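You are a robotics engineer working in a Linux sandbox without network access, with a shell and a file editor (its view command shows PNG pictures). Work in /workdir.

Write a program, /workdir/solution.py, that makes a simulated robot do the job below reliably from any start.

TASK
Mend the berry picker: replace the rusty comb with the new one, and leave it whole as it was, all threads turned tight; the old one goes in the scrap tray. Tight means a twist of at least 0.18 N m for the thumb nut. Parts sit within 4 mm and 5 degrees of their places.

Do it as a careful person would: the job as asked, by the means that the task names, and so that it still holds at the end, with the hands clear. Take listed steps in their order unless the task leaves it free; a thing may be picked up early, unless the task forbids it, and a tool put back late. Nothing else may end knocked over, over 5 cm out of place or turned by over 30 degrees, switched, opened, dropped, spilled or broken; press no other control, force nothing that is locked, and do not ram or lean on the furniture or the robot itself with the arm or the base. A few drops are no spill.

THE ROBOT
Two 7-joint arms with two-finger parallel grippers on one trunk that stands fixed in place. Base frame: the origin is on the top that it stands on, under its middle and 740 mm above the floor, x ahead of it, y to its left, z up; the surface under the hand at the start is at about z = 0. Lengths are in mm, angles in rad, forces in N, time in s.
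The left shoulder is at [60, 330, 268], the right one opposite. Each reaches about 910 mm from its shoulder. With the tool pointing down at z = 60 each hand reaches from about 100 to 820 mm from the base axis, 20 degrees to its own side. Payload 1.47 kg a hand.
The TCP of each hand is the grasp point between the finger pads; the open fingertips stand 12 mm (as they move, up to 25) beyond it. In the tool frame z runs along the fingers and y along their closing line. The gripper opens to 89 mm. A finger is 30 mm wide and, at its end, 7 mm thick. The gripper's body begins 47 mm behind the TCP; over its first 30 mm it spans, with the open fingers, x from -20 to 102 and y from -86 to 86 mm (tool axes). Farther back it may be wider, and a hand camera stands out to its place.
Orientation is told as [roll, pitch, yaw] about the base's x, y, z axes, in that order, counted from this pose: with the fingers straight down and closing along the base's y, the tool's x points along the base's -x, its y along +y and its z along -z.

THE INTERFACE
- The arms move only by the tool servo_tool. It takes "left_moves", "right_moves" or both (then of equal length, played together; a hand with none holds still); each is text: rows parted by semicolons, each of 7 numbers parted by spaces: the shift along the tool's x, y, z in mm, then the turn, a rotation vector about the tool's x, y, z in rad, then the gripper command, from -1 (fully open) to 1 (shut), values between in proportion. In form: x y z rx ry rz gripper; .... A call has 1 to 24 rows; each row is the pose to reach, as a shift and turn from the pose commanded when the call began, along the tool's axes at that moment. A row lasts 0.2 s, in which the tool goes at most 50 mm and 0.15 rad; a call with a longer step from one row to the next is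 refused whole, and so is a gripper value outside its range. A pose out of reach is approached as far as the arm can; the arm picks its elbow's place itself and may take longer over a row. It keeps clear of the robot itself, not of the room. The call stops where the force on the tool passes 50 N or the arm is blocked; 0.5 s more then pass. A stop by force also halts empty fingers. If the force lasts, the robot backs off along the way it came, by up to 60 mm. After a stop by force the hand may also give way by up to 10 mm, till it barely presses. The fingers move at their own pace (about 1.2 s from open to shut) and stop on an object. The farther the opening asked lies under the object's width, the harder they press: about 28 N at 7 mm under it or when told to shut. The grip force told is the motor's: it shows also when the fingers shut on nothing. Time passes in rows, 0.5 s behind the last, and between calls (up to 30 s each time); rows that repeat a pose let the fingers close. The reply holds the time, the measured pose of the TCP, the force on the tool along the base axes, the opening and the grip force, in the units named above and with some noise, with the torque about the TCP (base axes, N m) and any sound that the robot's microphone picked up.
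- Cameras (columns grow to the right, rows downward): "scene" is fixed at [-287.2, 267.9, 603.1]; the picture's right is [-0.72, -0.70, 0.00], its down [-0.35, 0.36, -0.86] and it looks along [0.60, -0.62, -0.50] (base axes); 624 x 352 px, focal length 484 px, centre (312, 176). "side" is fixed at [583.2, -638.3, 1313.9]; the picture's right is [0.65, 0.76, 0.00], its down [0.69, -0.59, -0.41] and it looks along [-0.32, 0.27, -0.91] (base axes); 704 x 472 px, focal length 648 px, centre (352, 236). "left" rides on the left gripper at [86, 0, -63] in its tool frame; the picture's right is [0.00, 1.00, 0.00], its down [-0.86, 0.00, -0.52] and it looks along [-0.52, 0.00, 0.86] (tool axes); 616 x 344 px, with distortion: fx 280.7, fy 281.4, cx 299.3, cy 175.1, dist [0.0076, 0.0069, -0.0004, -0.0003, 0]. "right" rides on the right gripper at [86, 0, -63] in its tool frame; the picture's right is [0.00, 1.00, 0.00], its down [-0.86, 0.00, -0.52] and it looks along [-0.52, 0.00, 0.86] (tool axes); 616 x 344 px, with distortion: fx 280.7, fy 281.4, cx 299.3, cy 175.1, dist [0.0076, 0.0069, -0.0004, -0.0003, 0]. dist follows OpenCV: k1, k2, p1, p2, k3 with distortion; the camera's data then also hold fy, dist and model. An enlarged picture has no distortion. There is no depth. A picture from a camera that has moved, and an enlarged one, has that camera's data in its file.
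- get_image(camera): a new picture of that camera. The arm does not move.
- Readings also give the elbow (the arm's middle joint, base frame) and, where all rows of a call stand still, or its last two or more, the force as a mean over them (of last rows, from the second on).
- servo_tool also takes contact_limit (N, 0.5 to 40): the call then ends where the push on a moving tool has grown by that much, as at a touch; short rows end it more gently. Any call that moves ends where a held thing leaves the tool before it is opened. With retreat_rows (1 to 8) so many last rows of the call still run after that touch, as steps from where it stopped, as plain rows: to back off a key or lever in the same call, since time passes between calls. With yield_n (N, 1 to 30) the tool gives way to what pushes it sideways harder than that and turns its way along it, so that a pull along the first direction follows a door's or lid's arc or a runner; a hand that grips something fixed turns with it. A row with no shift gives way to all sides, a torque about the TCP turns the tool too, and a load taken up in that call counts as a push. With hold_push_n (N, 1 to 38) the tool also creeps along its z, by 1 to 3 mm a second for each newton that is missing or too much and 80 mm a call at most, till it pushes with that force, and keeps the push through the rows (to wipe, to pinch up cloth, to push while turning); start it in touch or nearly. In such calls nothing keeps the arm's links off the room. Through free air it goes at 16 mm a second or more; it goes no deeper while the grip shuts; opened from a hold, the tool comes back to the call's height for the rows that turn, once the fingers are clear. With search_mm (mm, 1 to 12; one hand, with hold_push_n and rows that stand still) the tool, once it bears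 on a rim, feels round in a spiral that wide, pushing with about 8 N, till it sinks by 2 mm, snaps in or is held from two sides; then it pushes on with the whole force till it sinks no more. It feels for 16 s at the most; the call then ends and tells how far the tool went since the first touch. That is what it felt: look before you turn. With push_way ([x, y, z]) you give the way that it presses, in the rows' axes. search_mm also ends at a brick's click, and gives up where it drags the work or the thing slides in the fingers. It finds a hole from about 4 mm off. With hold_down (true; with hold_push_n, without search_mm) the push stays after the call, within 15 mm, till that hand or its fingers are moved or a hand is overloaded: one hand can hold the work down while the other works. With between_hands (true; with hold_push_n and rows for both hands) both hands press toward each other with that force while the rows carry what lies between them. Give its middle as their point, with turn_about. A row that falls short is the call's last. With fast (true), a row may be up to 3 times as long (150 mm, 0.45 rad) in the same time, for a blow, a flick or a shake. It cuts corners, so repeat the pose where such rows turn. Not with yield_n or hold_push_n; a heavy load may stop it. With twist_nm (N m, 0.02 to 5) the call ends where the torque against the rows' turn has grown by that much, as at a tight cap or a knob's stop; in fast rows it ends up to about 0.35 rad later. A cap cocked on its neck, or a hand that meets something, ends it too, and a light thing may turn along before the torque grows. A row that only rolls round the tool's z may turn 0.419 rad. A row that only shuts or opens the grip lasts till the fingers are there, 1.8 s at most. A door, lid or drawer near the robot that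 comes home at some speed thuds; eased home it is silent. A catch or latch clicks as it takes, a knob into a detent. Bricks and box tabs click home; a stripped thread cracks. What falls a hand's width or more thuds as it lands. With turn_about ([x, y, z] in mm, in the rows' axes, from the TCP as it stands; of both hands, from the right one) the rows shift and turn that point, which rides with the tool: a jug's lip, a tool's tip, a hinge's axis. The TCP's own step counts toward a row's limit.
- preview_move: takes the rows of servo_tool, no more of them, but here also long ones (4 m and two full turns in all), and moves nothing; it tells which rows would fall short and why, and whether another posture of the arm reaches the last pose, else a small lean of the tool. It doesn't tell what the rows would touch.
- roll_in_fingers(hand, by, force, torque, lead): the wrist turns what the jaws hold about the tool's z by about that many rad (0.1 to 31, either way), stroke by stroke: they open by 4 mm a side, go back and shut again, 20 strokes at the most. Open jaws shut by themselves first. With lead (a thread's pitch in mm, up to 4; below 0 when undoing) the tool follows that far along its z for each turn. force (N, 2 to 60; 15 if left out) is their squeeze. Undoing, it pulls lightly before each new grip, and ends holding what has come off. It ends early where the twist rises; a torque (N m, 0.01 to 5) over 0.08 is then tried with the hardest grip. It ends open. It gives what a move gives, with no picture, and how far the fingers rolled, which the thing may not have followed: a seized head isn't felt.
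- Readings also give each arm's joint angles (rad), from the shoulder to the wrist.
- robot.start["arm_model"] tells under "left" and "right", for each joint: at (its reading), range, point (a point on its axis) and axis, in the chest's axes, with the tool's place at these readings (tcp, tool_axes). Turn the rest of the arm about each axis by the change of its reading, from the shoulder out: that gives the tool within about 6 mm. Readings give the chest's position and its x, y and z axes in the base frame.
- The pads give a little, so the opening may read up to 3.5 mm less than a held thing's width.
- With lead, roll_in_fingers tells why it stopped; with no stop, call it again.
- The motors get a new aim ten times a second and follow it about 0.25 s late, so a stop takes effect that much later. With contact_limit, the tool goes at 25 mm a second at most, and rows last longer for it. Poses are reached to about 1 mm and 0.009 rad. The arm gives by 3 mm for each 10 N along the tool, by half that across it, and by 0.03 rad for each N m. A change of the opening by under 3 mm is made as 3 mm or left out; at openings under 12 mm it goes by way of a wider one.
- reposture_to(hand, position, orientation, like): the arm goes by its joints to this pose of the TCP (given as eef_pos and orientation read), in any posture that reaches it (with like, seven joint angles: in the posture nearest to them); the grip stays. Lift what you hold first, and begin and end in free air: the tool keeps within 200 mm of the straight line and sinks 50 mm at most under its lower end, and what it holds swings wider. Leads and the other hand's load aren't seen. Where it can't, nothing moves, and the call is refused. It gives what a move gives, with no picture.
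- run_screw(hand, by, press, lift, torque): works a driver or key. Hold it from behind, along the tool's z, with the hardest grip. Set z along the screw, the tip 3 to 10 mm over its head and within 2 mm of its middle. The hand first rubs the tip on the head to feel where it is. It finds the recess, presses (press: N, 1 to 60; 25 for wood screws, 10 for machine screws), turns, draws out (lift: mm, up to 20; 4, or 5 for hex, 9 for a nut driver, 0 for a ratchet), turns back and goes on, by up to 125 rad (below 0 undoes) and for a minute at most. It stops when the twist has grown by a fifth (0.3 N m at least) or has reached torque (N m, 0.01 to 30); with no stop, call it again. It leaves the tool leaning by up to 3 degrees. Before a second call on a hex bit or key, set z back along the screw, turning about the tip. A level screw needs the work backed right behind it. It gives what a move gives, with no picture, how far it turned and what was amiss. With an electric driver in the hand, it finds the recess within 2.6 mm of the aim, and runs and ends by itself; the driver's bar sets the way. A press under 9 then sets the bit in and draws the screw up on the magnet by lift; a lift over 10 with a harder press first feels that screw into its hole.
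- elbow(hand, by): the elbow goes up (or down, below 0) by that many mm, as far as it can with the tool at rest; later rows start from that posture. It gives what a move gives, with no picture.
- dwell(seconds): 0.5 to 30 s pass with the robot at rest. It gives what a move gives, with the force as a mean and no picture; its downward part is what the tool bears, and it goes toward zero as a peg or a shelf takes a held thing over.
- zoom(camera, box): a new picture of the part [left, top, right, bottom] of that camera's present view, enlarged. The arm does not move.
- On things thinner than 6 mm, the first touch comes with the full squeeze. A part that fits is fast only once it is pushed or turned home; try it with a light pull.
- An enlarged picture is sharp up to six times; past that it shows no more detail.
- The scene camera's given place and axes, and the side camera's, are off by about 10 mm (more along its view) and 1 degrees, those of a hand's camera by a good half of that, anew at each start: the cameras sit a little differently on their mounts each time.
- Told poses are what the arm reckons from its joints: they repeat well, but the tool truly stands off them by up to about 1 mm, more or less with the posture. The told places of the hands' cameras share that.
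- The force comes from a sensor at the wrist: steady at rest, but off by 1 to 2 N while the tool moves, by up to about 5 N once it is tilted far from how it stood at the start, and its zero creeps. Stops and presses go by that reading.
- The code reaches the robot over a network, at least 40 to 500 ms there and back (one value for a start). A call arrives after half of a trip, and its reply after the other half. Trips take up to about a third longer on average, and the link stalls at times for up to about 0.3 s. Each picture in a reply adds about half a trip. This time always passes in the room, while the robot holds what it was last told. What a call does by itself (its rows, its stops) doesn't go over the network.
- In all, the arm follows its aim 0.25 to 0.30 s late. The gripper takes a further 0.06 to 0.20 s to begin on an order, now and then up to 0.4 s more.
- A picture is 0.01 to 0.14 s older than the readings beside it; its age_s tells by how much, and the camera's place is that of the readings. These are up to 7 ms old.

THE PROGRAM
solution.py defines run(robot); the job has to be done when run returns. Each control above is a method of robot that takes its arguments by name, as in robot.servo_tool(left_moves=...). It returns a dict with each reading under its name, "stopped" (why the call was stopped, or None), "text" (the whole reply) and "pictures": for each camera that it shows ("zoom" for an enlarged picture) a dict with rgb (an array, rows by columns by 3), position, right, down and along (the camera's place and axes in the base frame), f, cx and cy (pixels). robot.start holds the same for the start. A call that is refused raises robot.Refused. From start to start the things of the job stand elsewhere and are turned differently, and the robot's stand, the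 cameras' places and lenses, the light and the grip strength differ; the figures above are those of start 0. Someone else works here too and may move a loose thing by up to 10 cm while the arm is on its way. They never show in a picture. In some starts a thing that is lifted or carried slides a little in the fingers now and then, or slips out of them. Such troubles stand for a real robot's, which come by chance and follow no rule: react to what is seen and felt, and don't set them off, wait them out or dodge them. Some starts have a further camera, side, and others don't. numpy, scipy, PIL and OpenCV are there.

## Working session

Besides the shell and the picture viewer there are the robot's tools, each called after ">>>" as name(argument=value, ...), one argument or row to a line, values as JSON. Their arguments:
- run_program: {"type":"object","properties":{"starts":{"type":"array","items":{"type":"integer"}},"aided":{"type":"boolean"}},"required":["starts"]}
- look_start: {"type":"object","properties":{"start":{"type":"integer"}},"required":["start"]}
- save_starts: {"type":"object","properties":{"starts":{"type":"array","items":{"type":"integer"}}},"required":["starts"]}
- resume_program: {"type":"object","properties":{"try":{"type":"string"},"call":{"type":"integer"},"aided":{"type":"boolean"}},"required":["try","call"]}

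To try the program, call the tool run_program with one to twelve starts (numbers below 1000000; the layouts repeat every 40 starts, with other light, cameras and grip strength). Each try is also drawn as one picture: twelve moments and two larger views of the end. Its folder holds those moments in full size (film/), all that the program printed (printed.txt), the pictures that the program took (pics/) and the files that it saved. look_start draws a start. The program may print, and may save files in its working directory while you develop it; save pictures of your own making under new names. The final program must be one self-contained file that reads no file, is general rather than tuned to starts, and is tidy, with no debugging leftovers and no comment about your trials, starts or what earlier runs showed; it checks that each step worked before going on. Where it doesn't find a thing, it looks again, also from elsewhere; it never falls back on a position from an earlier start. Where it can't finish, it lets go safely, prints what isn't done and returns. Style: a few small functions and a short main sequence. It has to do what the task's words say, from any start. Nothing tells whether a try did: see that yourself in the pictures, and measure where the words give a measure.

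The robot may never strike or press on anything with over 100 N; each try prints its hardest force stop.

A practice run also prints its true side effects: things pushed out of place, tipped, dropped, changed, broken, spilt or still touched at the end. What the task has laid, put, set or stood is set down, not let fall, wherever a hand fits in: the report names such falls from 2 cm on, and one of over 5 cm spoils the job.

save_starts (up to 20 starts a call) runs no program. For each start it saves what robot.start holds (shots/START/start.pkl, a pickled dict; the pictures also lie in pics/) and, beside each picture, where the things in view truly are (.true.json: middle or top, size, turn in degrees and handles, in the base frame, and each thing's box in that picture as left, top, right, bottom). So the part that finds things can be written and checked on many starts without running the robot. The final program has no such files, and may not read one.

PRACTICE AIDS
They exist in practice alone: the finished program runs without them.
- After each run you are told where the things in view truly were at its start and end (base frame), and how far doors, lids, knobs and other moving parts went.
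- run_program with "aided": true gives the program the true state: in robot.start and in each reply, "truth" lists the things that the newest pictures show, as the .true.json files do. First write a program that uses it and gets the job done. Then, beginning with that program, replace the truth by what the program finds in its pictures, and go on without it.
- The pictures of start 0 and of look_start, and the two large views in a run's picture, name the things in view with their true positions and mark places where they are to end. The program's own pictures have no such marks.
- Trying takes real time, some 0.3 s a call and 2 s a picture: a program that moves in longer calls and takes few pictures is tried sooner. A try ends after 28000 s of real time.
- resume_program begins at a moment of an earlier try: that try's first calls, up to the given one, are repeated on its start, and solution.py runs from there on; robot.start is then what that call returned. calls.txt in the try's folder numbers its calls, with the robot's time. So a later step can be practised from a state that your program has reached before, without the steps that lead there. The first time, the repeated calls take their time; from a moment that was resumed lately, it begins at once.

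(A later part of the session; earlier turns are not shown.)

>>> run_program(
  starts=[48,54,58,65,74,42,49,61,62,75,45,43],
  aided=true,
)

```text
start 48: the program ran to its end; ended at 1399 s after 730 calls; force stops 0; side effects: none; picture: runs/022_start48/film.png
truly, at the start (base frame, mm): new comb middle [218.0, -264.0, 7.0], turned 166.0 degrees; picker hood middle [215.0, -100.0, 51.0], turned -90.0 degrees; picker handle middle [217.0, -100.0, 106.0], turned -90.0 degrees; thumb nut middle [170.0, -54.0, 92.0], turned -90.0 degrees; thumb nut middle [170.0, -146.0, 92.0], turned -90.0 degrees; rusty comb middle [128.0, -100.0, 19.0], turned -90.0 degrees; scrap tray top [95.0, -514.0, 4.0], turned -123.0 degrees; picker sole middle [215.0, -100.0, 49.0], turned -90.0 degrees; picker leaflet middle [445.0, -312.0, 133.0], turned -82.0 degrees; berry punnet middle [570.0, 200.0, 35.0], turned -90.0 degrees; berry punnet middle [570.0, -700.0, 35.0], turned -90.0 degrees; scrap tray middle [95.0, -514.0, 11.0], turned -123.0 degrees
truly, at the end (base frame, mm): new comb middle [128.0, -102.0, 19.0], turned -89.0 degrees; picker hood middle [215.0, -100.0, 51.0], turned -89.0 degrees; picker handle middle [217.0, -100.0, 106.0], turned -89.0 degrees; thumb nut middle [169.0, -55.0, 92.0], turned -37.0 degrees; thumb nut middle [171.0, -147.0, 92.0], turned -44.0 degrees; rusty comb middle [89.0, -513.0, 11.0], turned -120.0 degrees; scrap tray top [95.0, -514.0, 4.0], turned -123.0 degrees; picker sole middle [215.0, -100.0, 49.0], turned -89.0 degrees; picker leaflet middle [445.0, -312.0, 133.0], turned -82.0 degrees

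start 54: the program ran to its end; ended at 713 s after 391 calls; force stops 0; side effects: bp comb old was dropped, not set down; picture: runs/022_start54/film.png
truly, at the start (base frame, mm): new comb middle [257.0, -315.0, 7.0], turned 107.0 degrees; picker hood middle [215.0, -100.0, 51.0], turned -90.0 degrees; picker handle middle [217.0, -100.0, 106.0], turned -90.0 degrees; thumb nut middle [170.0, -54.0, 92.0], turned -90.0 degrees; thumb nut middle [170.0, -146.0, 92.0], turned -90.0 degrees; rusty comb middle [128.0, -100.0, 19.0], turned -90.0 degrees; scrap tray top [236.0, -523.0, 4.0], turned -71.0 degrees; picker leaflet middle [536.0, -194.0, 133.0], turned -93.0 degrees; picker sole middle [215.0, -100.0, 49.0], turned -90.0 degrees; scrap tray middle [236.0, -523.0, 11.0], turned -71.0 degrees; berry punnet middle [570.0, 200.0, 35.0], turned -90.0 degrees; berry punnet middle [570.0, -700.0, 35.0], turned -90.0 degrees
truly, at the end (base frame, mm): new comb middle [257.0, -315.0, 7.0], turned 107.0 degrees; picker hood middle [192.0, 93.0, 39.0], turned -75.0 degrees; picker handle middle [381.0, 84.0, 32.0], turned -52.0 degrees; thumb nut middle [350.0, 206.0, 9.0], turned 63.0 degrees; thumb nut middle [294.0, 175.0, 9.0], turned 5.0 degrees; rusty comb middle [312.0, -442.0, 24.0], turned -71.0 degrees; scrap tray top [235.0, -523.0, 4.0], turned -71.0 degrees; picker sole middle [216.0, -101.0, 49.0], turned -90.0 degrees; picker leaflet middle [536.0, -194.0, 133.0], turned -93.0 degrees
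n NUTS else lift_off)(arm, table, part)
    ~~~~~~~~~~~~~~~~~~~~~~~~~~~~~~~~~~~~~~~~~~~~~~~~~~~~~~~~~~~~~~~~~~~~~~~~^^^^^^^^^^^^^^^^^^
  File "solution.py", line 608, in pick_up
    grasp(arm, part, *way)
    ~~~~~^^^^^^^^^^^^^^^^^
  File "solution.py", line 564, in grasp
    raise Trouble(f"something is in the way at the {part.name}")
<run_path>.Trouble: something is in the way at the rusty comb

start 58: the program ran to its end; ended at 1351 s after 679 calls; force stops 0; side effects: none; picture: runs/022_start58/film.png
truly, at the start (base frame, mm): new comb middle [256.0, -269.0, 7.0], turned 119.0 degrees; picker hood middle [215.0, -100.0, 51.0], turned -90.0 degrees; picker handle middle [217.0, -100.0, 106.0], turned -90.0 degrees; thumb nut middle [170.0, -54.0, 92.0], turned -90.0 degrees; thumb nut middle [170.0, -146.0, 92.0], turned -90.0 degrees; rusty comb middle [128.0, -100.0, 19.0], turned -90.0 degrees; scrap tray top [218.0, -512.0, 4.0], turned -67.0 degrees; picker leaflet middle [545.0, -309.0, 133.0], turned -90.0 degrees; scrap tray middle [218.0, -512.0, 11.0], turned -67.0 degrees; picker sole middle [215.0, -100.0, 49.0], turned -90.0 degrees; berry punnet middle [570.0, -700.0, 35.0], turned -90.0 degrees
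truly, at the end (base frame, mm): new comb middle [128.0, -102.0, 19.0], turned -89.0 degrees; picker hood middle [215.0, -100.0, 51.0], turned -89.0 degrees; picker handle middle [217.0, -100.0, 106.0], turned -90.0 degrees; thumb nut middle [169.0, -55.0, 92.0], turned -36.0 degrees; thumb nut middle [171.0, -147.0, 92.0], turned 1.0 degrees; rusty comb middle [214.0, -512.0, 11.0], turned -67.0 degrees; scrap tray top [218.0, -512.0, 4.0], turned -67.0 degrees; picker sole middle [215.0, -100.0, 49.0], turned -89.0 degrees

start 65: the program ran to its end; ended at 1288 s after 675 calls; force stops 0; side effects: none; picture: runs/022_start65/film.png
truly, at the start (base frame, mm): new comb middle [232.0, -297.0, 7.0], turned 153.0 degrees; picker hood middle [215.0, -100.0, 51.0], turned -90.0 degrees; picker handle middle [217.0, -100.0, 106.0], turned -90.0 degrees; thumb nut middle [170.0, -54.0, 92.0], turned -90.0 degrees; thumb nut middle [170.0, -146.0, 92.0], turned -90.0 degrees; rusty comb middle [128.0, -100.0, 19.0], turned -90.0 degrees; scrap tray top [223.0, -502.0, 4.0], turned -65.0 degrees; picker leaflet middle [483.0, -205.0, 133.0], turned -93.0 degrees; scrap tray middle [223.0, -502.0, 11.0], turned -65.0 degrees; picker sole middle [215.0, -100.0, 49.0], turned -90.0 degrees; berry punnet middle [570.0, -700.0, 35.0], turned -90.0 degrees; berry punnet middle [570.0, 200.0, 35.0], turned -90.0 degrees
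truly, at the end (base frame, mm): new comb middle [129.0, -102.0, 19.0], turned -89.0 degrees; picker hood middle [215.0, -101.0, 51.0], turned -89.0 degrees; picker handle middle [218.0, -100.0, 106.0], turned -89.0 degrees; thumb nut middle [169.0, -55.0, 92.0], turned -36.0 degrees; thumb nut middle [171.0, -147.0, 92.0], turned -46.0 degrees; rusty comb middle [220.0, -502.0, 11.0], turned -67.0 degrees; scrap tray top [223.0, -502.0, 4.0], turned -65.0 degrees; picker leaflet middle [483.0, -205.0, 133.0], turned -93.0 degrees; picker sole middle [215.0, -100.0, 49.0], turned -89.0 degrees

start 74: the program ran to its end; ended at 1438 s after 821 calls; force stops 0; side effects: none; picture: runs/022_start74/film.png
truly, at the start (base frame, mm): new comb middle [217.0, -300.0, 7.0], turned 51.0 degrees; picker hood middle [215.0, -100.0, 51.0], turned -90.0 degrees; picker handle middle [217.0, -100.0, 106.0], turned -90.0 degrees; thumb nut middle [170.0, -54.0, 92.0], turned -90.0 degrees; thumb nut middle [170.0, -146.0, 92.0], turned -90.0 degrees; rusty comb middle [128.0, -100.0, 19.0], turned -90.0 degrees; scrap tray top [158.0, -496.0, 4.0], turned -77.0 degrees; picker leaflet middle [510.0, -278.0, 133.0], turned -77.0 degrees; picker sole middle [215.0, -100.0, 49.0], turned -90.0 degrees; scrap tray middle [158.0, -496.0, 11.0], turned -77.0 degrees; berry punnet middle [570.0, -700.0, 35.0], turned -90.0 degrees; berry punnet middle [570.0, 200.0, 35.0], turned -90.0 degrees
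truly, at the end (base frame, mm): new comb middle [129.0, -101.0, 19.0], turned -89.0 degrees; picker hood middle [215.0, -101.0, 51.0], turned -89.0 degrees; picker handle middle [216.0, -99.0, 106.0], turned -89.0 degrees; thumb nut middle [170.0, -55.0, 92.0], turned -121.0 degrees; thumb nut middle [171.0, -147.0, 92.0], turned -81.0 degrees; rusty comb middle [157.0, -497.0, 11.0], turned -75.0 degrees; scrap tray top [158.0, -496.0, 4.0], turned -77.0 degrees; picker sole middle [215.0, -100.0, 49.0], turned -89.0 degrees; picker leaflet middle [530.0, -268.0, 133.0], turned -83.0 degrees

start 42: the program ran to its end; ended at 1932 s after 948 calls; force stops 0; side effects: none; picture: runs/022_start42/film.png
truly, at the start (base frame, mm): new comb middle [314.0, -296.0, 7.0], turned 117.0 degrees; picker hood middle [215.0, -100.0, 51.0], turned -90.0 degrees; picker handle middle [217.0, -100.0, 106.0], turned -90.0 degrees; thumb nut middle [170.0, -54.0, 92.0], turned -90.0 degrees; thumb nut middle [170.0, -146.0, 92.0], turned -90.0 degrees; rusty comb middle [128.0, -100.0, 19.0], turned -90.0 degrees; scrap tray top [263.0, -524.0, 4.0], turned -71.0 degrees; picker leaflet middle [548.0, -174.0, 133.0], turned -93.0 degrees; picker sole middle [215.0, -100.0, 49.0], turned -90.0 degrees; scrap tray middle [263.0, -524.0, 11.0], turned -71.0 degrees; berry punnet middle [570.0, 200.0, 35.0], turned -90.0 degrees; berry punnet middle [570.0, -700.0, 35.0], turned -90.0 degrees
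truly, at the end (base frame, mm): new comb middle [127.0, -100.0, 19.0], turned -89.0 degrees; picker hood middle [213.0, -98.0, 51.0], turned -90.0 degrees; picker handle middle [215.0, -100.0, 106.0], turned -90.0 degrees; thumb nut middle [169.0, -53.0, 92.0], turned -82.0 degrees; thumb nut middle [169.0, -145.0, 92.0], turned -85.0 degrees; rusty comb middle [259.0, -523.0, 11.0], turned -67.0 degrees; scrap tray top [263.0, -524.0, 4.0], turned -71.0 degrees; picker sole middle [214.0, -99.0, 49.0], turned -90.0 degrees; picker leaflet middle [548.0, -174.0, 133.0], turned -93.0 degrees

start 49: the program ran to its end; ended at 624 s after 323 calls; force stops 0; side effects: bp comb old is still touched; picture: runs/022_start49/film.png
truly, at the start (base frame, mm): new comb middle [121.0, 57.0, 7.0], turned -1.0 degrees; picker hood middle [265.0, 250.0, 51.0], turned -90.0 degrees; picker handle middle [267.0, 250.0, 106.0], turned -90.0 degrees; thumb nut middle [220.0, 296.0, 92.0], turned -90.0 degrees; thumb nut middle [220.0, 204.0, 92.0], turned -90.0 degrees; rusty comb middle [178.0, 250.0, 19.0], turned -90.0 degrees; scrap tray top [274.0, -160.0, 4.0], turned -68.0 degrees; picker leaflet middle [594.0, 75.0, 133.0], turned -86.0 degrees; picker sole middle [265.0, 250.0, 49.0], turned -90.0 degrees; scrap tray middle [274.0, -160.0, 11.0], turned -68.0 degrees
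truly, at the end (base frame, mm): new comb middle [121.0, 57.0, 7.0], turned -1.0 degrees; picker hood middle [286.0, 62.0, 39.0], turned -105.0 degrees; picker handle middle [443.0, -276.0, 32.0], turned -157.0 degrees; thumb nut middle [388.0, -384.0, 9.0], turned -97.0 degrees; thumb nut middle [338.0, -342.0, 9.0], turned -139.0 degrees; rusty comb middle [179.0, 250.0, 47.0], turned -90.0 degrees; scrap tray top [274.0, -160.0, 4.0], turned -68.0 degrees; picker sole middle [265.0, 251.0, 53.0], turned -90.0 degrees; picker leaflet middle [594.0, 75.0, 133.0], turned -86.0 degrees; scrap tray middle [274.0, -160.0, 11.0], turned -68.0 degrees
 if part in NUTS else lift_off)(arm, table, part)
    ~~~~~~~~~~~~~~~~~~~~~~~~~~~~~~~~~~~~~~~~~~~~~~~~~~~~~~~~~~~~~~~~~~~~~~~~^^^^^^^^^^^^^^^^^^
  File "solution.py", line 634, in lift_off
    draw_off(arm)
    ~~~~~~~~^^^^^
  File "solution.py", line 617, in draw_off
    raise Trouble(f"the {arm.held.name} did not come off the studs")
<run_path>.Trouble: the rusty comb did not come off the studs

start 61: the program ran to its end; ended at 398 s after 164 calls; force stops 0; side effects: none; picture: runs/022_start61/film.png
truly, at the start (base frame, mm): new comb middle [130.0, 91.0, 7.0], turned 73.0 degrees; picker hood middle [265.0, 250.0, 51.0], turned -90.0 degrees; picker handle middle [267.0, 250.0, 106.0], turned -90.0 degrees; thumb nut middle [220.0, 296.0, 92.0], turned -90.0 degrees; thumb nut middle [220.0, 204.0, 92.0], turned -90.0 degrees; rusty comb middle [178.0, 250.0, 19.0], turned -90.0 degrees; scrap tray top [354.0, -180.0, 4.0], turned -93.0 degrees; picker leaflet middle [553.0, 171.0, 133.0], turned -89.0 degrees; berry punnet middle [620.0, 550.0, 35.0], turned -90.0 degrees; scrap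 tray middle [354.0, -180.0, 11.0], turned -93.0 degrees; picker sole middle [265.0, 250.0, 49.0], turned -90.0 degrees
truly, at the end (base frame, mm): new comb middle [130.0, 91.0, 7.0], turned 73.0 degrees; picker hood middle [264.0, 249.0, 51.0], turned -90.0 degrees; picker handle middle [266.0, 249.0, 106.0], turned -90.0 degrees; thumb nut middle [219.0, 295.0, 92.0], turned -90.0 degrees; thumb nut middle [436.0, -419.0, 9.0], turned 170.0 degrees; rusty comb middle [177.0, 250.0, 19.0], turned -90.0 degrees; scrap tray top [354.0, -180.0, 4.0], turned -93.0 degrees; picker sole middle [264.0, 249.0, 49.0], turned -90.0 degrees; picker leaflet middle [553.0, 171.0, 133.0], turned -89.0 degrees
                             ~~~~~~~~^^^^^^^^^^^
  File "solution.py", line 487, in on_studs
    arm.go([*(seat[:2] - 20 * heading(seat[2])), 300], seat[2])
    ~~~~~~^^^^^^^^^^^^^^^^^^^^^^^^^^^^^^^^^^^^^^^^^^^^^^^^^^^^^
  File "solution.py", line 317, in go
    raise Trouble(f"the {self.hand} hand did not get to {np.round(pos)}")
<run_path>.Trouble: the right hand did not get to [199. 296. 300.]

start 62: the program ran to its end; ended at 31 s after 19 calls; force stops 0; side effects: none; picture: runs/022_start62/film.png
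truly, at the start (base frame, mm): new comb middle [135.0, 76.0, 7.0], turned 95.0 degrees; picker hood middle [265.0, 250.0, 51.0], turned -90.0 degrees; picker handle middle [267.0, 250.0, 106.0], turned -90.0 degrees; thumb nut middle [220.0, 296.0, 92.0], turned -90.0 degrees; thumb nut middle [220.0, 204.0, 92.0], turned -90.0 degrees; rusty comb middle [178.0, 250.0, 19.0], turned -90.0 degrees; scrap tray top [197.0, -170.0, 4.0], turned -86.0 degrees; picker leaflet middle [536.0, 78.0, 133.0], turned -109.0 degrees; berry punnet middle [620.0, 550.0, 35.0], turned -90.0 degrees; picker sole middle [265.0, 250.0, 49.0], turned -90.0 degrees; scrap tray middle [197.0, -170.0, 11.0], turned -86.0 degrees
truly, at the end (base frame, mm): new comb middle [135.0, 76.0, 7.0], turned 95.0 degrees; picker hood middle [265.0, 250.0, 51.0], turned -90.0 degrees; picker handle middle [267.0, 250.0, 106.0], turned -90.0 degrees; thumb nut middle [220.0, 296.0, 92.0], turned -90.0 degrees; thumb nut middle [220.0, 204.0, 92.0], turned -90.0 degrees; rusty comb middle [178.0, 250.0, 19.0], turned -90.0 degrees; scrap tray top [197.0, -170.0, 4.0], turned -86.0 degrees; picker sole middle [265.0, 250.0, 49.0], turned -90.0 degrees; picker leaflet middle [536.0, 78.0, 133.0], turned -109.0 degrees
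calibrate(arm, PICKER):
       ~~~~~~~~~^^^^^^^^^^^^^
  File "solution.py", line 453, in calibrate
    arm.go([*(mark.pose[:2] + back * heading(yaw)), z], yaw)
    ~~~~~~^^^^^^^^^^^^^^^^^^^^^^^^^^^^^^^^^^^^^^^^^^^^^^^^^^
  File "solution.py", line 317, in go
    raise Trouble(f"the {self.hand} hand did not get to {np.round(pos)}")
<run_path>.Trouble: the right hand did not get to [216. 269. 215.]

start 75: the program ran to its end; ended at 31 s after 19 calls; force stops 0; side effects: none; picture: runs/022_start75/film.png
truly, at the start (base frame, mm): new comb middle [181.0, 65.0, 7.0], turned 99.0 degrees; picker hood middle [265.0, 250.0, 51.0], turned -90.0 degrees; picker handle middle [267.0, 250.0, 106.0], turned -90.0 degrees; thumb nut middle [220.0, 296.0, 92.0], turned -90.0 degrees; thumb nut middle [220.0, 204.0, 92.0], turned -90.0 degrees; rusty comb middle [178.0, 250.0, 19.0], turned -90.0 degrees; scrap tray top [262.0, -174.0, 4.0], turned -101.0 degrees; picker leaflet middle [519.0, 108.0, 133.0], turned -100.0 degrees; picker sole middle [265.0, 250.0, 49.0], turned -90.0 degrees; scrap tray middle [262.0, -174.0, 11.0], turned -101.0 degrees; berry punnet middle [620.0, 550.0, 35.0], turned -90.0 degrees
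truly, at the end (base frame, mm): new comb middle [181.0, 65.0, 7.0], turned 99.0 degrees; picker hood middle [265.0, 250.0, 51.0], turned -90.0 degrees; picker handle middle [267.0, 250.0, 106.0], turned -90.0 degrees; thumb nut middle [220.0, 296.0, 92.0], turned -90.0 degrees; thumb nut middle [220.0, 204.0, 92.0], turned -90.0 degrees; rusty comb middle [178.0, 250.0, 19.0], turned -90.0 degrees; scrap tray top [262.0, -174.0, 4.0], turned -101.0 degrees; picker sole middle [265.0, 250.0, 49.0], turned -90.0 degrees; picker leaflet middle [519.0, 108.0, 133.0], turned -100.0 degrees
calibrate(arm, PICKER):
       ~~~~~~~~~^^^^^^^^^^^^^
  File "solution.py", line 453, in calibrate
    arm.go([*(mark.pose[:2] + back * heading(yaw)), z], yaw)
    ~~~~~~^^^^^^^^^^^^^^^^^^^^^^^^^^^^^^^^^^^^^^^^^^^^^^^^^^
  File "solution.py", line 317, in go
    raise Trouble(f"the {self.hand} hand did not get to {np.round(pos)}")
<run_path>.Trouble: the right hand did not get to [216. 275. 215.]

start 45: the program ran to its end; ended at 929 s after 512 calls; force stops 0; side effects: none; picture: runs/022_start45/film.png
truly, at the start (base frame, mm): new comb middle [240.0, 55.0, 7.0], turned -159.0 degrees; picker hood middle [265.0, 250.0, 51.0], turned -90.0 degrees; picker handle middle [267.0, 250.0, 106.0], turned -90.0 degrees; thumb nut middle [220.0, 296.0, 92.0], turned -90.0 degrees; thumb nut middle [220.0, 204.0, 92.0], turned -90.0 degrees; rusty comb middle [178.0, 250.0, 19.0], turned -90.0 degrees; scrap tray top [373.0, -173.0, 4.0], turned -79.0 degrees; picker leaflet middle [538.0, 164.0, 133.0], turned -99.0 degrees; picker sole middle [265.0, 250.0, 49.0], turned -90.0 degrees; scrap tray middle [373.0, -173.0, 11.0], turned -79.0 degrees; berry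 punnet middle [620.0, 550.0, 35.0], turned -90.0 degrees
truly, at the end (base frame, mm): new comb middle [240.0, 55.0, 7.0], turned -159.0 degrees; picker hood middle [340.0, -370.0, 39.0], turned -172.0 degrees; picker handle middle [182.0, -102.0, 32.0], turned -103.0 degrees; thumb nut middle [452.0, -339.0, 9.0], turned -99.0 degrees; thumb nut middle [439.0, -446.0, 9.0], turned -107.0 degrees; rusty comb middle [197.0, 252.0, 18.0], turned -91.0 degrees; scrap tray top [373.0, -173.0, 4.0], turned -79.0 degrees; picker leaflet middle [569.0, 166.0, 133.0], turned -91.0 degrees; picker sole middle [280.0, 250.0, 54.0], turned -91.0 degrees; scrap tray middle [373.0, -173.0, 11.0], turned -79.0 degrees
                             ~~~~~~~~^^^^^^^^^^^
  File "solution.py", line 487, in on_studs
    arm.go([*(seat[:2] - 20 * heading(seat[2])), 300], seat[2])
    ~~~~~~^^^^^^^^^^^^^^^^^^^^^^^^^^^^^^^^^^^^^^^^^^^^^^^^^^^^^
  File "solution.py", line 317, in go
    raise Trouble(f"the {self.hand} hand did not get to {np.round(pos)}")
<run_path>.Trouble: the right hand did not get to [200. 250. 300.]

start 43: the program ran to its end; ended at 708 s after 296 calls; force stops 0; side effects: bp comb old is still touched; picture: runs/022_start43/film.png
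truly, at the start (base frame, mm): new comb middle [214.0, 70.0, 7.0], turned 89.0 degrees; picker hood middle [265.0, 250.0, 51.0], turned -90.0 degrees; picker handle middle [267.0, 250.0, 106.0], turned -90.0 degrees; thumb nut middle [220.0, 296.0, 92.0], turned -90.0 degrees; thumb nut middle [220.0, 204.0, 92.0], turned -90.0 degrees; rusty comb middle [178.0, 250.0, 19.0], turned -90.0 degrees; scrap tray top [179.0, -188.0, 4.0], turned -96.0 degrees; picker leaflet middle [537.0, 115.0, 133.0], turned -102.0 degrees; picker sole middle [265.0, 250.0, 49.0], turned -90.0 degrees
truly, at the end (base frame, mm): new comb middle [214.0, 70.0, 7.0], turned 89.0 degrees; picker hood middle [388.0, -180.0, 39.0], turned -140.0 degrees; picker handle middle [327.0, -360.0, 32.0], turned -171.0 degrees; thumb nut middle [432.0, -298.0, 9.0], turned -57.0 degrees; thumb nut middle [428.0, -429.0, 9.0], turned -62.0 degrees; rusty comb middle [179.0, 251.0, 41.0], turned -91.0 degrees; scrap tray top [179.0, -188.0, 4.0], turned -96.0 degrees; picker sole middle [265.0, 250.0, 49.0], turned -91.0 degrees; picker leaflet middle [555.0, 102.0, 133.0], turned -97.0 degrees; scrap tray middle [179.0, -188.0, 11.0], turned -96.0 degrees
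 if part in NUTS else lift_off)(arm, table, part)
    ~~~~~~~~~~~~~~~~~~~~~~~~~~~~~~~~~~~~~~~~~~~~~~~~~~~~~~~~~~~~~~~~~~~~~~~~^^^^^^^^^^^^^^^^^^
  File "solution.py", line 634, in lift_off
    draw_off(arm)
    ~~~~~~~~^^^^^
  File "solution.py", line 617, in draw_off
    raise Trouble(f"the {arm.held.name} did not come off the studs")
<run_path>.Trouble: the rusty comb did not come off the studs
```

```bash
cd /workdir && ls && wc -l src/* && cat src/a_head.py src/b_see.py
```

```text
__pycache__
build.sh
dev
lg.sh
pics
resume.sh
runs
shots
solution.py
src
start0
tab.py
  103 src/a_head.py
  145 src/b_see.py
  147 src/c_arm.py
  518 src/d_job.py
   68 src/z_debug.py
  981 total
"""Mends the berry picker: takes it apart, scraps the rusty comb and builds it up with the new one.

Lengths are in mm, angles in rad, forces in N. A part's pose is (x, y, yaw): the point midway
between its holes, and the way from there to its back, that is, away from the tines.
"""
import itertools
from dataclasses import dataclass, replace

import cv2
import numpy as np
from scipy import ndimage
from scipy.optimize import least_squares
from scipy.spatial.transform import Rotation

TURN = 2 * np.pi
DOWN = Rotation.from_matrix(np.diag([-1.0, 1.0, -1.0]))  # the tool at roll = pitch = yaw = 0
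SPAN = 92.0           # from stud to stud
CLEAR = 190.0         # height of the TCP at which the fingers pass over everything on the table
STROKE = TURN / 5     # what a nut is turned by in one grip: two of its ten flats
LEAD = 1.0            # the studs' thread
THREAD = 6.0          # how far a nut runs on it
TRIES = 5
CELL = 3.0            # grid of the table maps
GRID = np.stack(np.meshgrid(np.arange(-30, 660, CELL), np.arange(-720, 720, CELL), indexing="ij"), -1)


class Trouble(Exception):
    """A step did not work out."""


@dataclass(eq=False)
class Part:
    """What a part looks like and how it is held."""
    name: str
    top: float             # height of its holes' rims over its underside
    rims: tuple = ()       # circles seen at a hole: radius, depth (of a sunk one only the far half shows)
    patches: tuple = ()    # colour, height(s), from x, to x, from |y|, to |y|
    holes: tuple = (-SPAN / 2, SPAN / 2)
    seat: float = 0.0      # height of its underside on the picker
    aside: float = 0.0     # how far beside the picker's middle it sits
    grip: tuple = (0, 0)   # the TCP when holding it: behind the holes, over its underside
    width: float = 0.0     # between the jaws
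    turns: tuple = (0.0,)  # the yaws of the tool, counted from the part's, at which it can be held
    hollow: float = 0.0    # how far over its underside the studs first meet it
    travel: float = 108.0  # height of its underside while it is carried
    middle: float = 0.0    # how far behind the holes its middle lies
    radius: float = 0.0    # what it takes up round its middle
    room: float = 105.0    # the free table that it and the hand need there
    likeness: float = 0.8  # the least match of its patches that is worth a closer look
    spot: np.ndarray = None  # the pose on the table that is kept free for it
    pose: np.ndarray = None
    level: float = 0.0     # the present height of its underside
    mounted: bool = True
    missed: tuple = ()     # the ways to hold it that met with something

    def rim_points(self, pose=None):
        x, y, yaw = self.pose if pose is None else pose
        return np.array([[*([x, y] + d * heading(yaw + TURN / 4)), self.level + self.top] for d in self.holes])


NEW_COMB = Part("new comb", top=14, rims=((4.05, 0),), seat=12, grip=(0, 31), width=32, middle=-42, radius=88,
                turns=(TURN / 4, -TURN / 4), mounted=False,
                patches=(("steel", 14, -13, 13, 0, 58), ("not wires", 14, -13, 13, 0, 58), ("wires", 4, -90, -20, 0, 48),
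                         ("not steel", 7, 21, 33, 0, 58), ("not steel", 7, -15, 15, 66, 78)))
OLD_COMB = replace(NEW_COMB, name="rusty comb", mounted=True,
                   patches=(("rust", 14, -13, 13, 0, 58), ("rust", 14, -13, 13, 30, 58), ("brown", 4, -90, -20, 0, 48),
                            ("not rust", 7, 21, 33, 0, 58), ("not rust", 7, -15, 15, 66, 78)))
NUT = Part("thumb nut", top=17, rims=((3.3, 0),), holes=(0.0,), seat=84, level=84, grip=(0, 28), width=28,
           turns=tuple(np.arange(10) * TURN / 10), travel=162, radius=28,
           patches=(("dark", 17, -10, 10, 0, 10), ("not dark", 8, -30, 30, 22, 30),
                    ("not dark", 8, 22, 30, 0, 22), ("not dark", 8, -30, -22, 0, 22)))
NUTS = tuple(replace(NUT, aside=aside) for aside in (-SPAN / 2, SPAN / 2))
HANDLE = Part("handle", top=10, rims=((4.0, 0),), seat=74, grip=(30, 72), width=22, middle=47, radius=88, room=92,
              patches=(("wood", 10, -10, 10, 20, 60), ("wood", 64, -8, 100, 0, 9),
                       ("not wood", 5, -30, -20, 20, 60), ("not wood", 5, 20, 30, 35, 60)))
HOOD = Part("hood", top=62, rims=((4.3, 0), (4.2, 2)), seat=12, grip=(42, 89), width=14, hollow=60, middle=45, radius=95, room=100,
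            patches=(("red", (0, 62), -13, 102, 0, 61), ("not red", (0, 62), -16, 105, 67, 79),
                     ("not red", (0, 62), -31, -19, 0, 64), ("not red", (0, 62), 108, 120, 0, 64)))
PICKER = Part("picker", top=101, rims=NUT.rims,
              patches=(("dark", 101, -9, 9, 37, 55), ("red", 74, 25, 100, 30, 60), ("wood", 138, -8, 100, 0, 9)))
STUDS = Part("studs", top=97, rims=((2.0, 0), (3.0, 1)))
TRAY = Part("scrap tray", top=4, holes=(), likeness=0.85,
            patches=(("dark", 12, -76, 76, 64, 76), ("dark", 12, 68, 80, 0, 72), ("dark", 12, -80, -68, 0, 72),
                     ("not table", 12, -70, 70, 0, 66), ("not dark", 12, -85, 85, 90, 102),
                     ("not dark", 12, 95, 107, 0, 80), ("not dark", 12, -107, -95, 0, 80)))


def heading(yaw):
    return np.array([np.cos(yaw), np.sin(yaw)])


def wrap(angle):
    return (angle + np.pi) % TURN - np.pi


def attitude(yaw, pitch=0.0):
    return Rotation.from_euler("xyz", [0.0, pitch, yaw]) * DOWN


def pose_between(holes, yaw):
    """The pose of a part with these holes; a single hole leaves the yaw as it is."""
    across = holes[-1] - holes[0]
    return np.array([*holes.mean(0)[:2], np.arctan2(-across[0], across[1]) if len(holes) > 1 else yaw])


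# ---------------------------------------------------------------- seeing

class View:
    """A hand camera's picture. The fix (shift, turn) corrects the camera's told place."""

    def __init__(self, picture, fix):
        told = np.column_stack([picture[key] for key in ("right", "down", "along")])
        self.picture = picture
        self.axes = told @ Rotation.from_rotvec(fix[3:]).as_matrix()
        self.eye = picture["position"] + told @ fix[:3]
        self.focal = picture["f"]
        self.centre = np.array([picture["cx"], picture["cy"]]) - 0.5

    def pixels(self, points):
        local = (points - self.eye) @ self.axes
        return local[..., :2] / np.maximum(local[..., 2:], 1.0) * self.focal + self.centre

    def plan(self, image, grid, z, border=cv2.BORDER_CONSTANT):
        """The image as it lies on a grid of points (x, y) at height z."""
        where = self.pixels(np.dstack([grid, np.full(grid.shape[:2], z)])).astype(np.float32)
        return cv2.remap(image.astype(np.float32), where, None, cv2.INTER_LINEAR, borderMode=border)


def colours(view):
    """How far each pixel has each of the job's colours, judged against the green of the table."""
    r, g, b = np.log(cv2.GaussianBlur(view.picture["rgb"].astype(np.float32), (0, 0), 0.8) + 10).transpose(2, 0, 1)
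    green = g - (r + b) / 2
    table = green > min(0.07, np.percentile(green, 95))
    green, warm, light = (value - np.median(value[table]) for value in (green, r - b, g))

    def band(value, low, high, soft):
        return np.clip(np.minimum(value - low, high - value) / soft + 0.5, 0, 1)

    maps = {"table": band(green, -0.05, 0.1, 0.03) * band(warm, -0.2, 0.15, 0.05),
            "steel": band(green, -0.3, -0.07, 0.03) * band(warm, -0.3, 0.25, 0.1) * band(light, -0.3, 9, 0.2),
            "dark": band(green, -0.3, -0.07, 0.03) * band(warm, -0.3, 0.2, 0.1) * band(light, -9, 0.25, 0.2),
            "wood": band(green, -0.2, -0.03, 0.03) * band(warm, 0.17, 0.5, 0.1) * band(light, -0.1, 9, 0.2),
            "rust": band(green, -0.33, -0.16, 0.04) * band(warm, 0.5, 9, 0.1),
            "brown": band(green, -0.3, -0.05, 0.04) * band(warm, 0.1, 9, 0.1) * band(light, -9, 0.1, 0.2),
            "red": band(green, -9, -0.33, 0.08)}
    size = 2 * round(4 * view.focal / view.eye[2]) + 1  # a little more than from tine to tine
    grey, small = np.log(view.picture["rgb"].mean(2, dtype=np.float32) + 10), (size, size)
    ripple = ndimage.grey_closing(grey, small) - ndimage.grey_opening(grey, small)
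    maps["wires"] = band(ndimage.grey_opening(ripple, (2 * size + 1,) * 2), 0.2, 9, 0.15)
    return {**maps, **{"not " + name: 1 - value for name, value in maps.items()}}


def likely_poses(view, part):
    """The poses, best first, at which the picture has the part's colour patches."""
    maps, boxes = colours(view), []
    for colour, heights, x0, x1, y0, y1 in part.patches:
        plans = [view.plan(maps[colour], GRID, part.level + z) for z in np.atleast_1d(heights)]
        plan = np.max(plans, 0) if colour.startswith("not") else np.min(plans, 0)
        boxes += [(plan, x0, x1, y0, y1), (plan, x0, x1, -y1, -y0)] if y0 else [(plan, x0, x1, -y1, y1)]
    yaws = np.arange(1 if len(part.holes) == 1 else 48) * TURN / 48
    dx, dy = np.mgrid[-50:51, -50:51] * CELL
    score = np.ones((len(yaws), *GRID.shape[:2]), np.float32)
    for layer, yaw in zip(score, yaws):
        x, y = dx * np.cos(yaw) + dy * np.sin(yaw), dy * np.cos(yaw) - dx * np.sin(yaw)
        for plan, x0, x1, y0, y1 in boxes:
            patch = ((x >= x0) & (x <= x1) & (y >= y0) & (y <= y1)).astype(np.float32)
            layer *= np.maximum(cv2.filter2D(plan, -1, patch / patch.sum(), borderType=cv2.BORDER_CONSTANT), 0)
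    score = ndimage.gaussian_filter(score, (0.5, 1, 1), mode="wrap") ** (1 / len(boxes))
    peaks = np.argwhere((score == ndimage.maximum_filter(score, (9, 13, 13), mode="wrap")) & (score > 0.55))
    return sorted(((score[k, i, j], np.array([*GRID[i, j], yaws[k]])) for k, i, j in peaks), key=lambda p: -p[0])


def best_pose(views, part):
    """The pose at which the views show the part best, or None."""
    found = [match for view in views for match in likely_poses(view, part)[:1] if match[0] > part.likeness]
    return max(found, key=lambda match: match[0])[1] if found else None


def rim_centres(view, point, rims, window, step=0.125):
    """The best (score, centre) of a hole's rims near a point, at the height of that point."""
    span = np.arange(-window - 6, window + 6, step)
    grid = np.stack(np.meshgrid(span, span, indexing="ij"), -1) + point[:2]
    plan = cv2.GaussianBlur(view.plan(view.picture["rgb"], grid, point[2], cv2.BORDER_REPLICATE), (0, 0), 1.5)
    slope = cv2.Sobel(plan, cv2.CV_32F, 0, 1) + 1j * cv2.Sobel(plan, cv2.CV_32F, 1, 0)
    edges = (slope ** 2).sum(2)  # doubled angles: a rim counts whether it is light or dark inside
    strength = np.sqrt(abs(edges)) + 1e-3
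    edges /= strength * (cv2.dilate(strength, np.ones((7, 7))) + 2 * np.median(strength))
    slant = complex(*(point - view.eye)[:2]) / (view.eye[2] - point[2])
    dx, dy = np.mgrid[-48:49, -48:49] * step
    kernel = np.zeros(dx.shape, complex)
    for radius, depth in rims:
        spoke = dx + 1j * dy + depth * slant
        shown = (spoke * slant.conjugate()).real >= 0 if depth else 1
        kernel += shown * np.exp(2j * np.angle(spoke) - 0.5 * ((abs(spoke) - radius) / step) ** 2)
    kernel /= abs(kernel).sum()
    score = cv2.filter2D(edges.real, -1, kernel.real) + cv2.filter2D(edges.imag, -1, kernel.imag)
    peaks = np.argwhere(score == ndimage.maximum_filter(score, 9))
    best = sorted(peaks, key=lambda p: -score[tuple(p)])[:6]
    return [(score[i, j], np.array([*grid[i, j], point[2]])) for i, j in best]


def holes_in(views, part, expected, window):
    """The part's holes, each from its own view and at the height expected, or None."""
    found = [rim_centres(view, point, part.rims, window) for view, point in zip(views, expected)]
    best, holes = 0.35, None
    for choice in itertools.product(*found):
        scores, centres = map(np.array, zip(*choice))
        score = np.prod(np.maximum(scores, 0)) ** (1 / len(scores))
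        if len(centres) == 2:
            score -= max(0, abs(np.linalg.norm(centres[1] - centres[0]) - SPAN) - 2) / 60
        if score > best:
            best, holes = score, centres
    log('  holes', part.name, '%.2f' % best, [[round(float(s), 2) for s, _ in f[:2]] for f in found], None if holes is None else (holes - expected)[:, :2].round(2).tolist(), None if holes is None else round(np.linalg.norm(holes[0] - holes[-1]), 2))  #D
    return holes


def raised(eye, holes, rise):
    """Where holes seen from the eye lie if they are that much higher than was thought."""
    return holes + (eye - holes) * rise / (eye[2] - holes[:, 2:])


def rise_of(sightings):
    """How much higher holes must lie for their sightings (eye, holes) to agree with each other and the span."""
    def misfit(rise):
        seen = np.array([raised(eye, holes, rise) for eye, holes in sightings])
        spans = np.linalg.norm(np.diff(seen, axis=1), axis=2)
        return (np.diff(seen, axis=0) ** 2).sum() + ((spans - SPAN) ** 2).sum() + 1e-6 * rise ** 2

    return min(np.arange(-100, 101) / 4, key=misfit)


def camera_fix(sightings, guess):
    """The fix that makes all sightings (picture, pixel) of a pair of holes agree, and that pair."""
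    def errors(x):
        fix, pair = x[:6], x[6:].reshape(2, 3)
        misses = []
        for sighting in sightings:
            for (picture, pixel), point in zip(sighting, pair):
                view = View(picture, fix)
                misses += list((view.pixels(point) - pixel) * np.linalg.norm(point - view.eye) / view.focal)
        return np.r_[np.array(misses) / 0.15, (np.linalg.norm(pair[1] - pair[0]) - SPAN) / 0.2,
                     (pair - guess)[:, 2] / 0.5, fix[:3] / 6, fix[3:] / 0.012]

    x = np.r_[np.zeros(6), guess.ravel()]
    for loss in ("linear", "soft_l1", "cauchy"):
        x = least_squares(errors, x, x_scale="jac", loss=loss, f_scale=2).x
    log('  fix', len(sightings), x[:3].round(2), (x[3:6] * 1000).round(1), 'worst', (np.sort(abs(errors(x)[:4 * len(sightings)]))[-3:] * .15).round(2), x[6:].round(2))  #D
    return x[:6], x[6:].reshape(2, 3)
```

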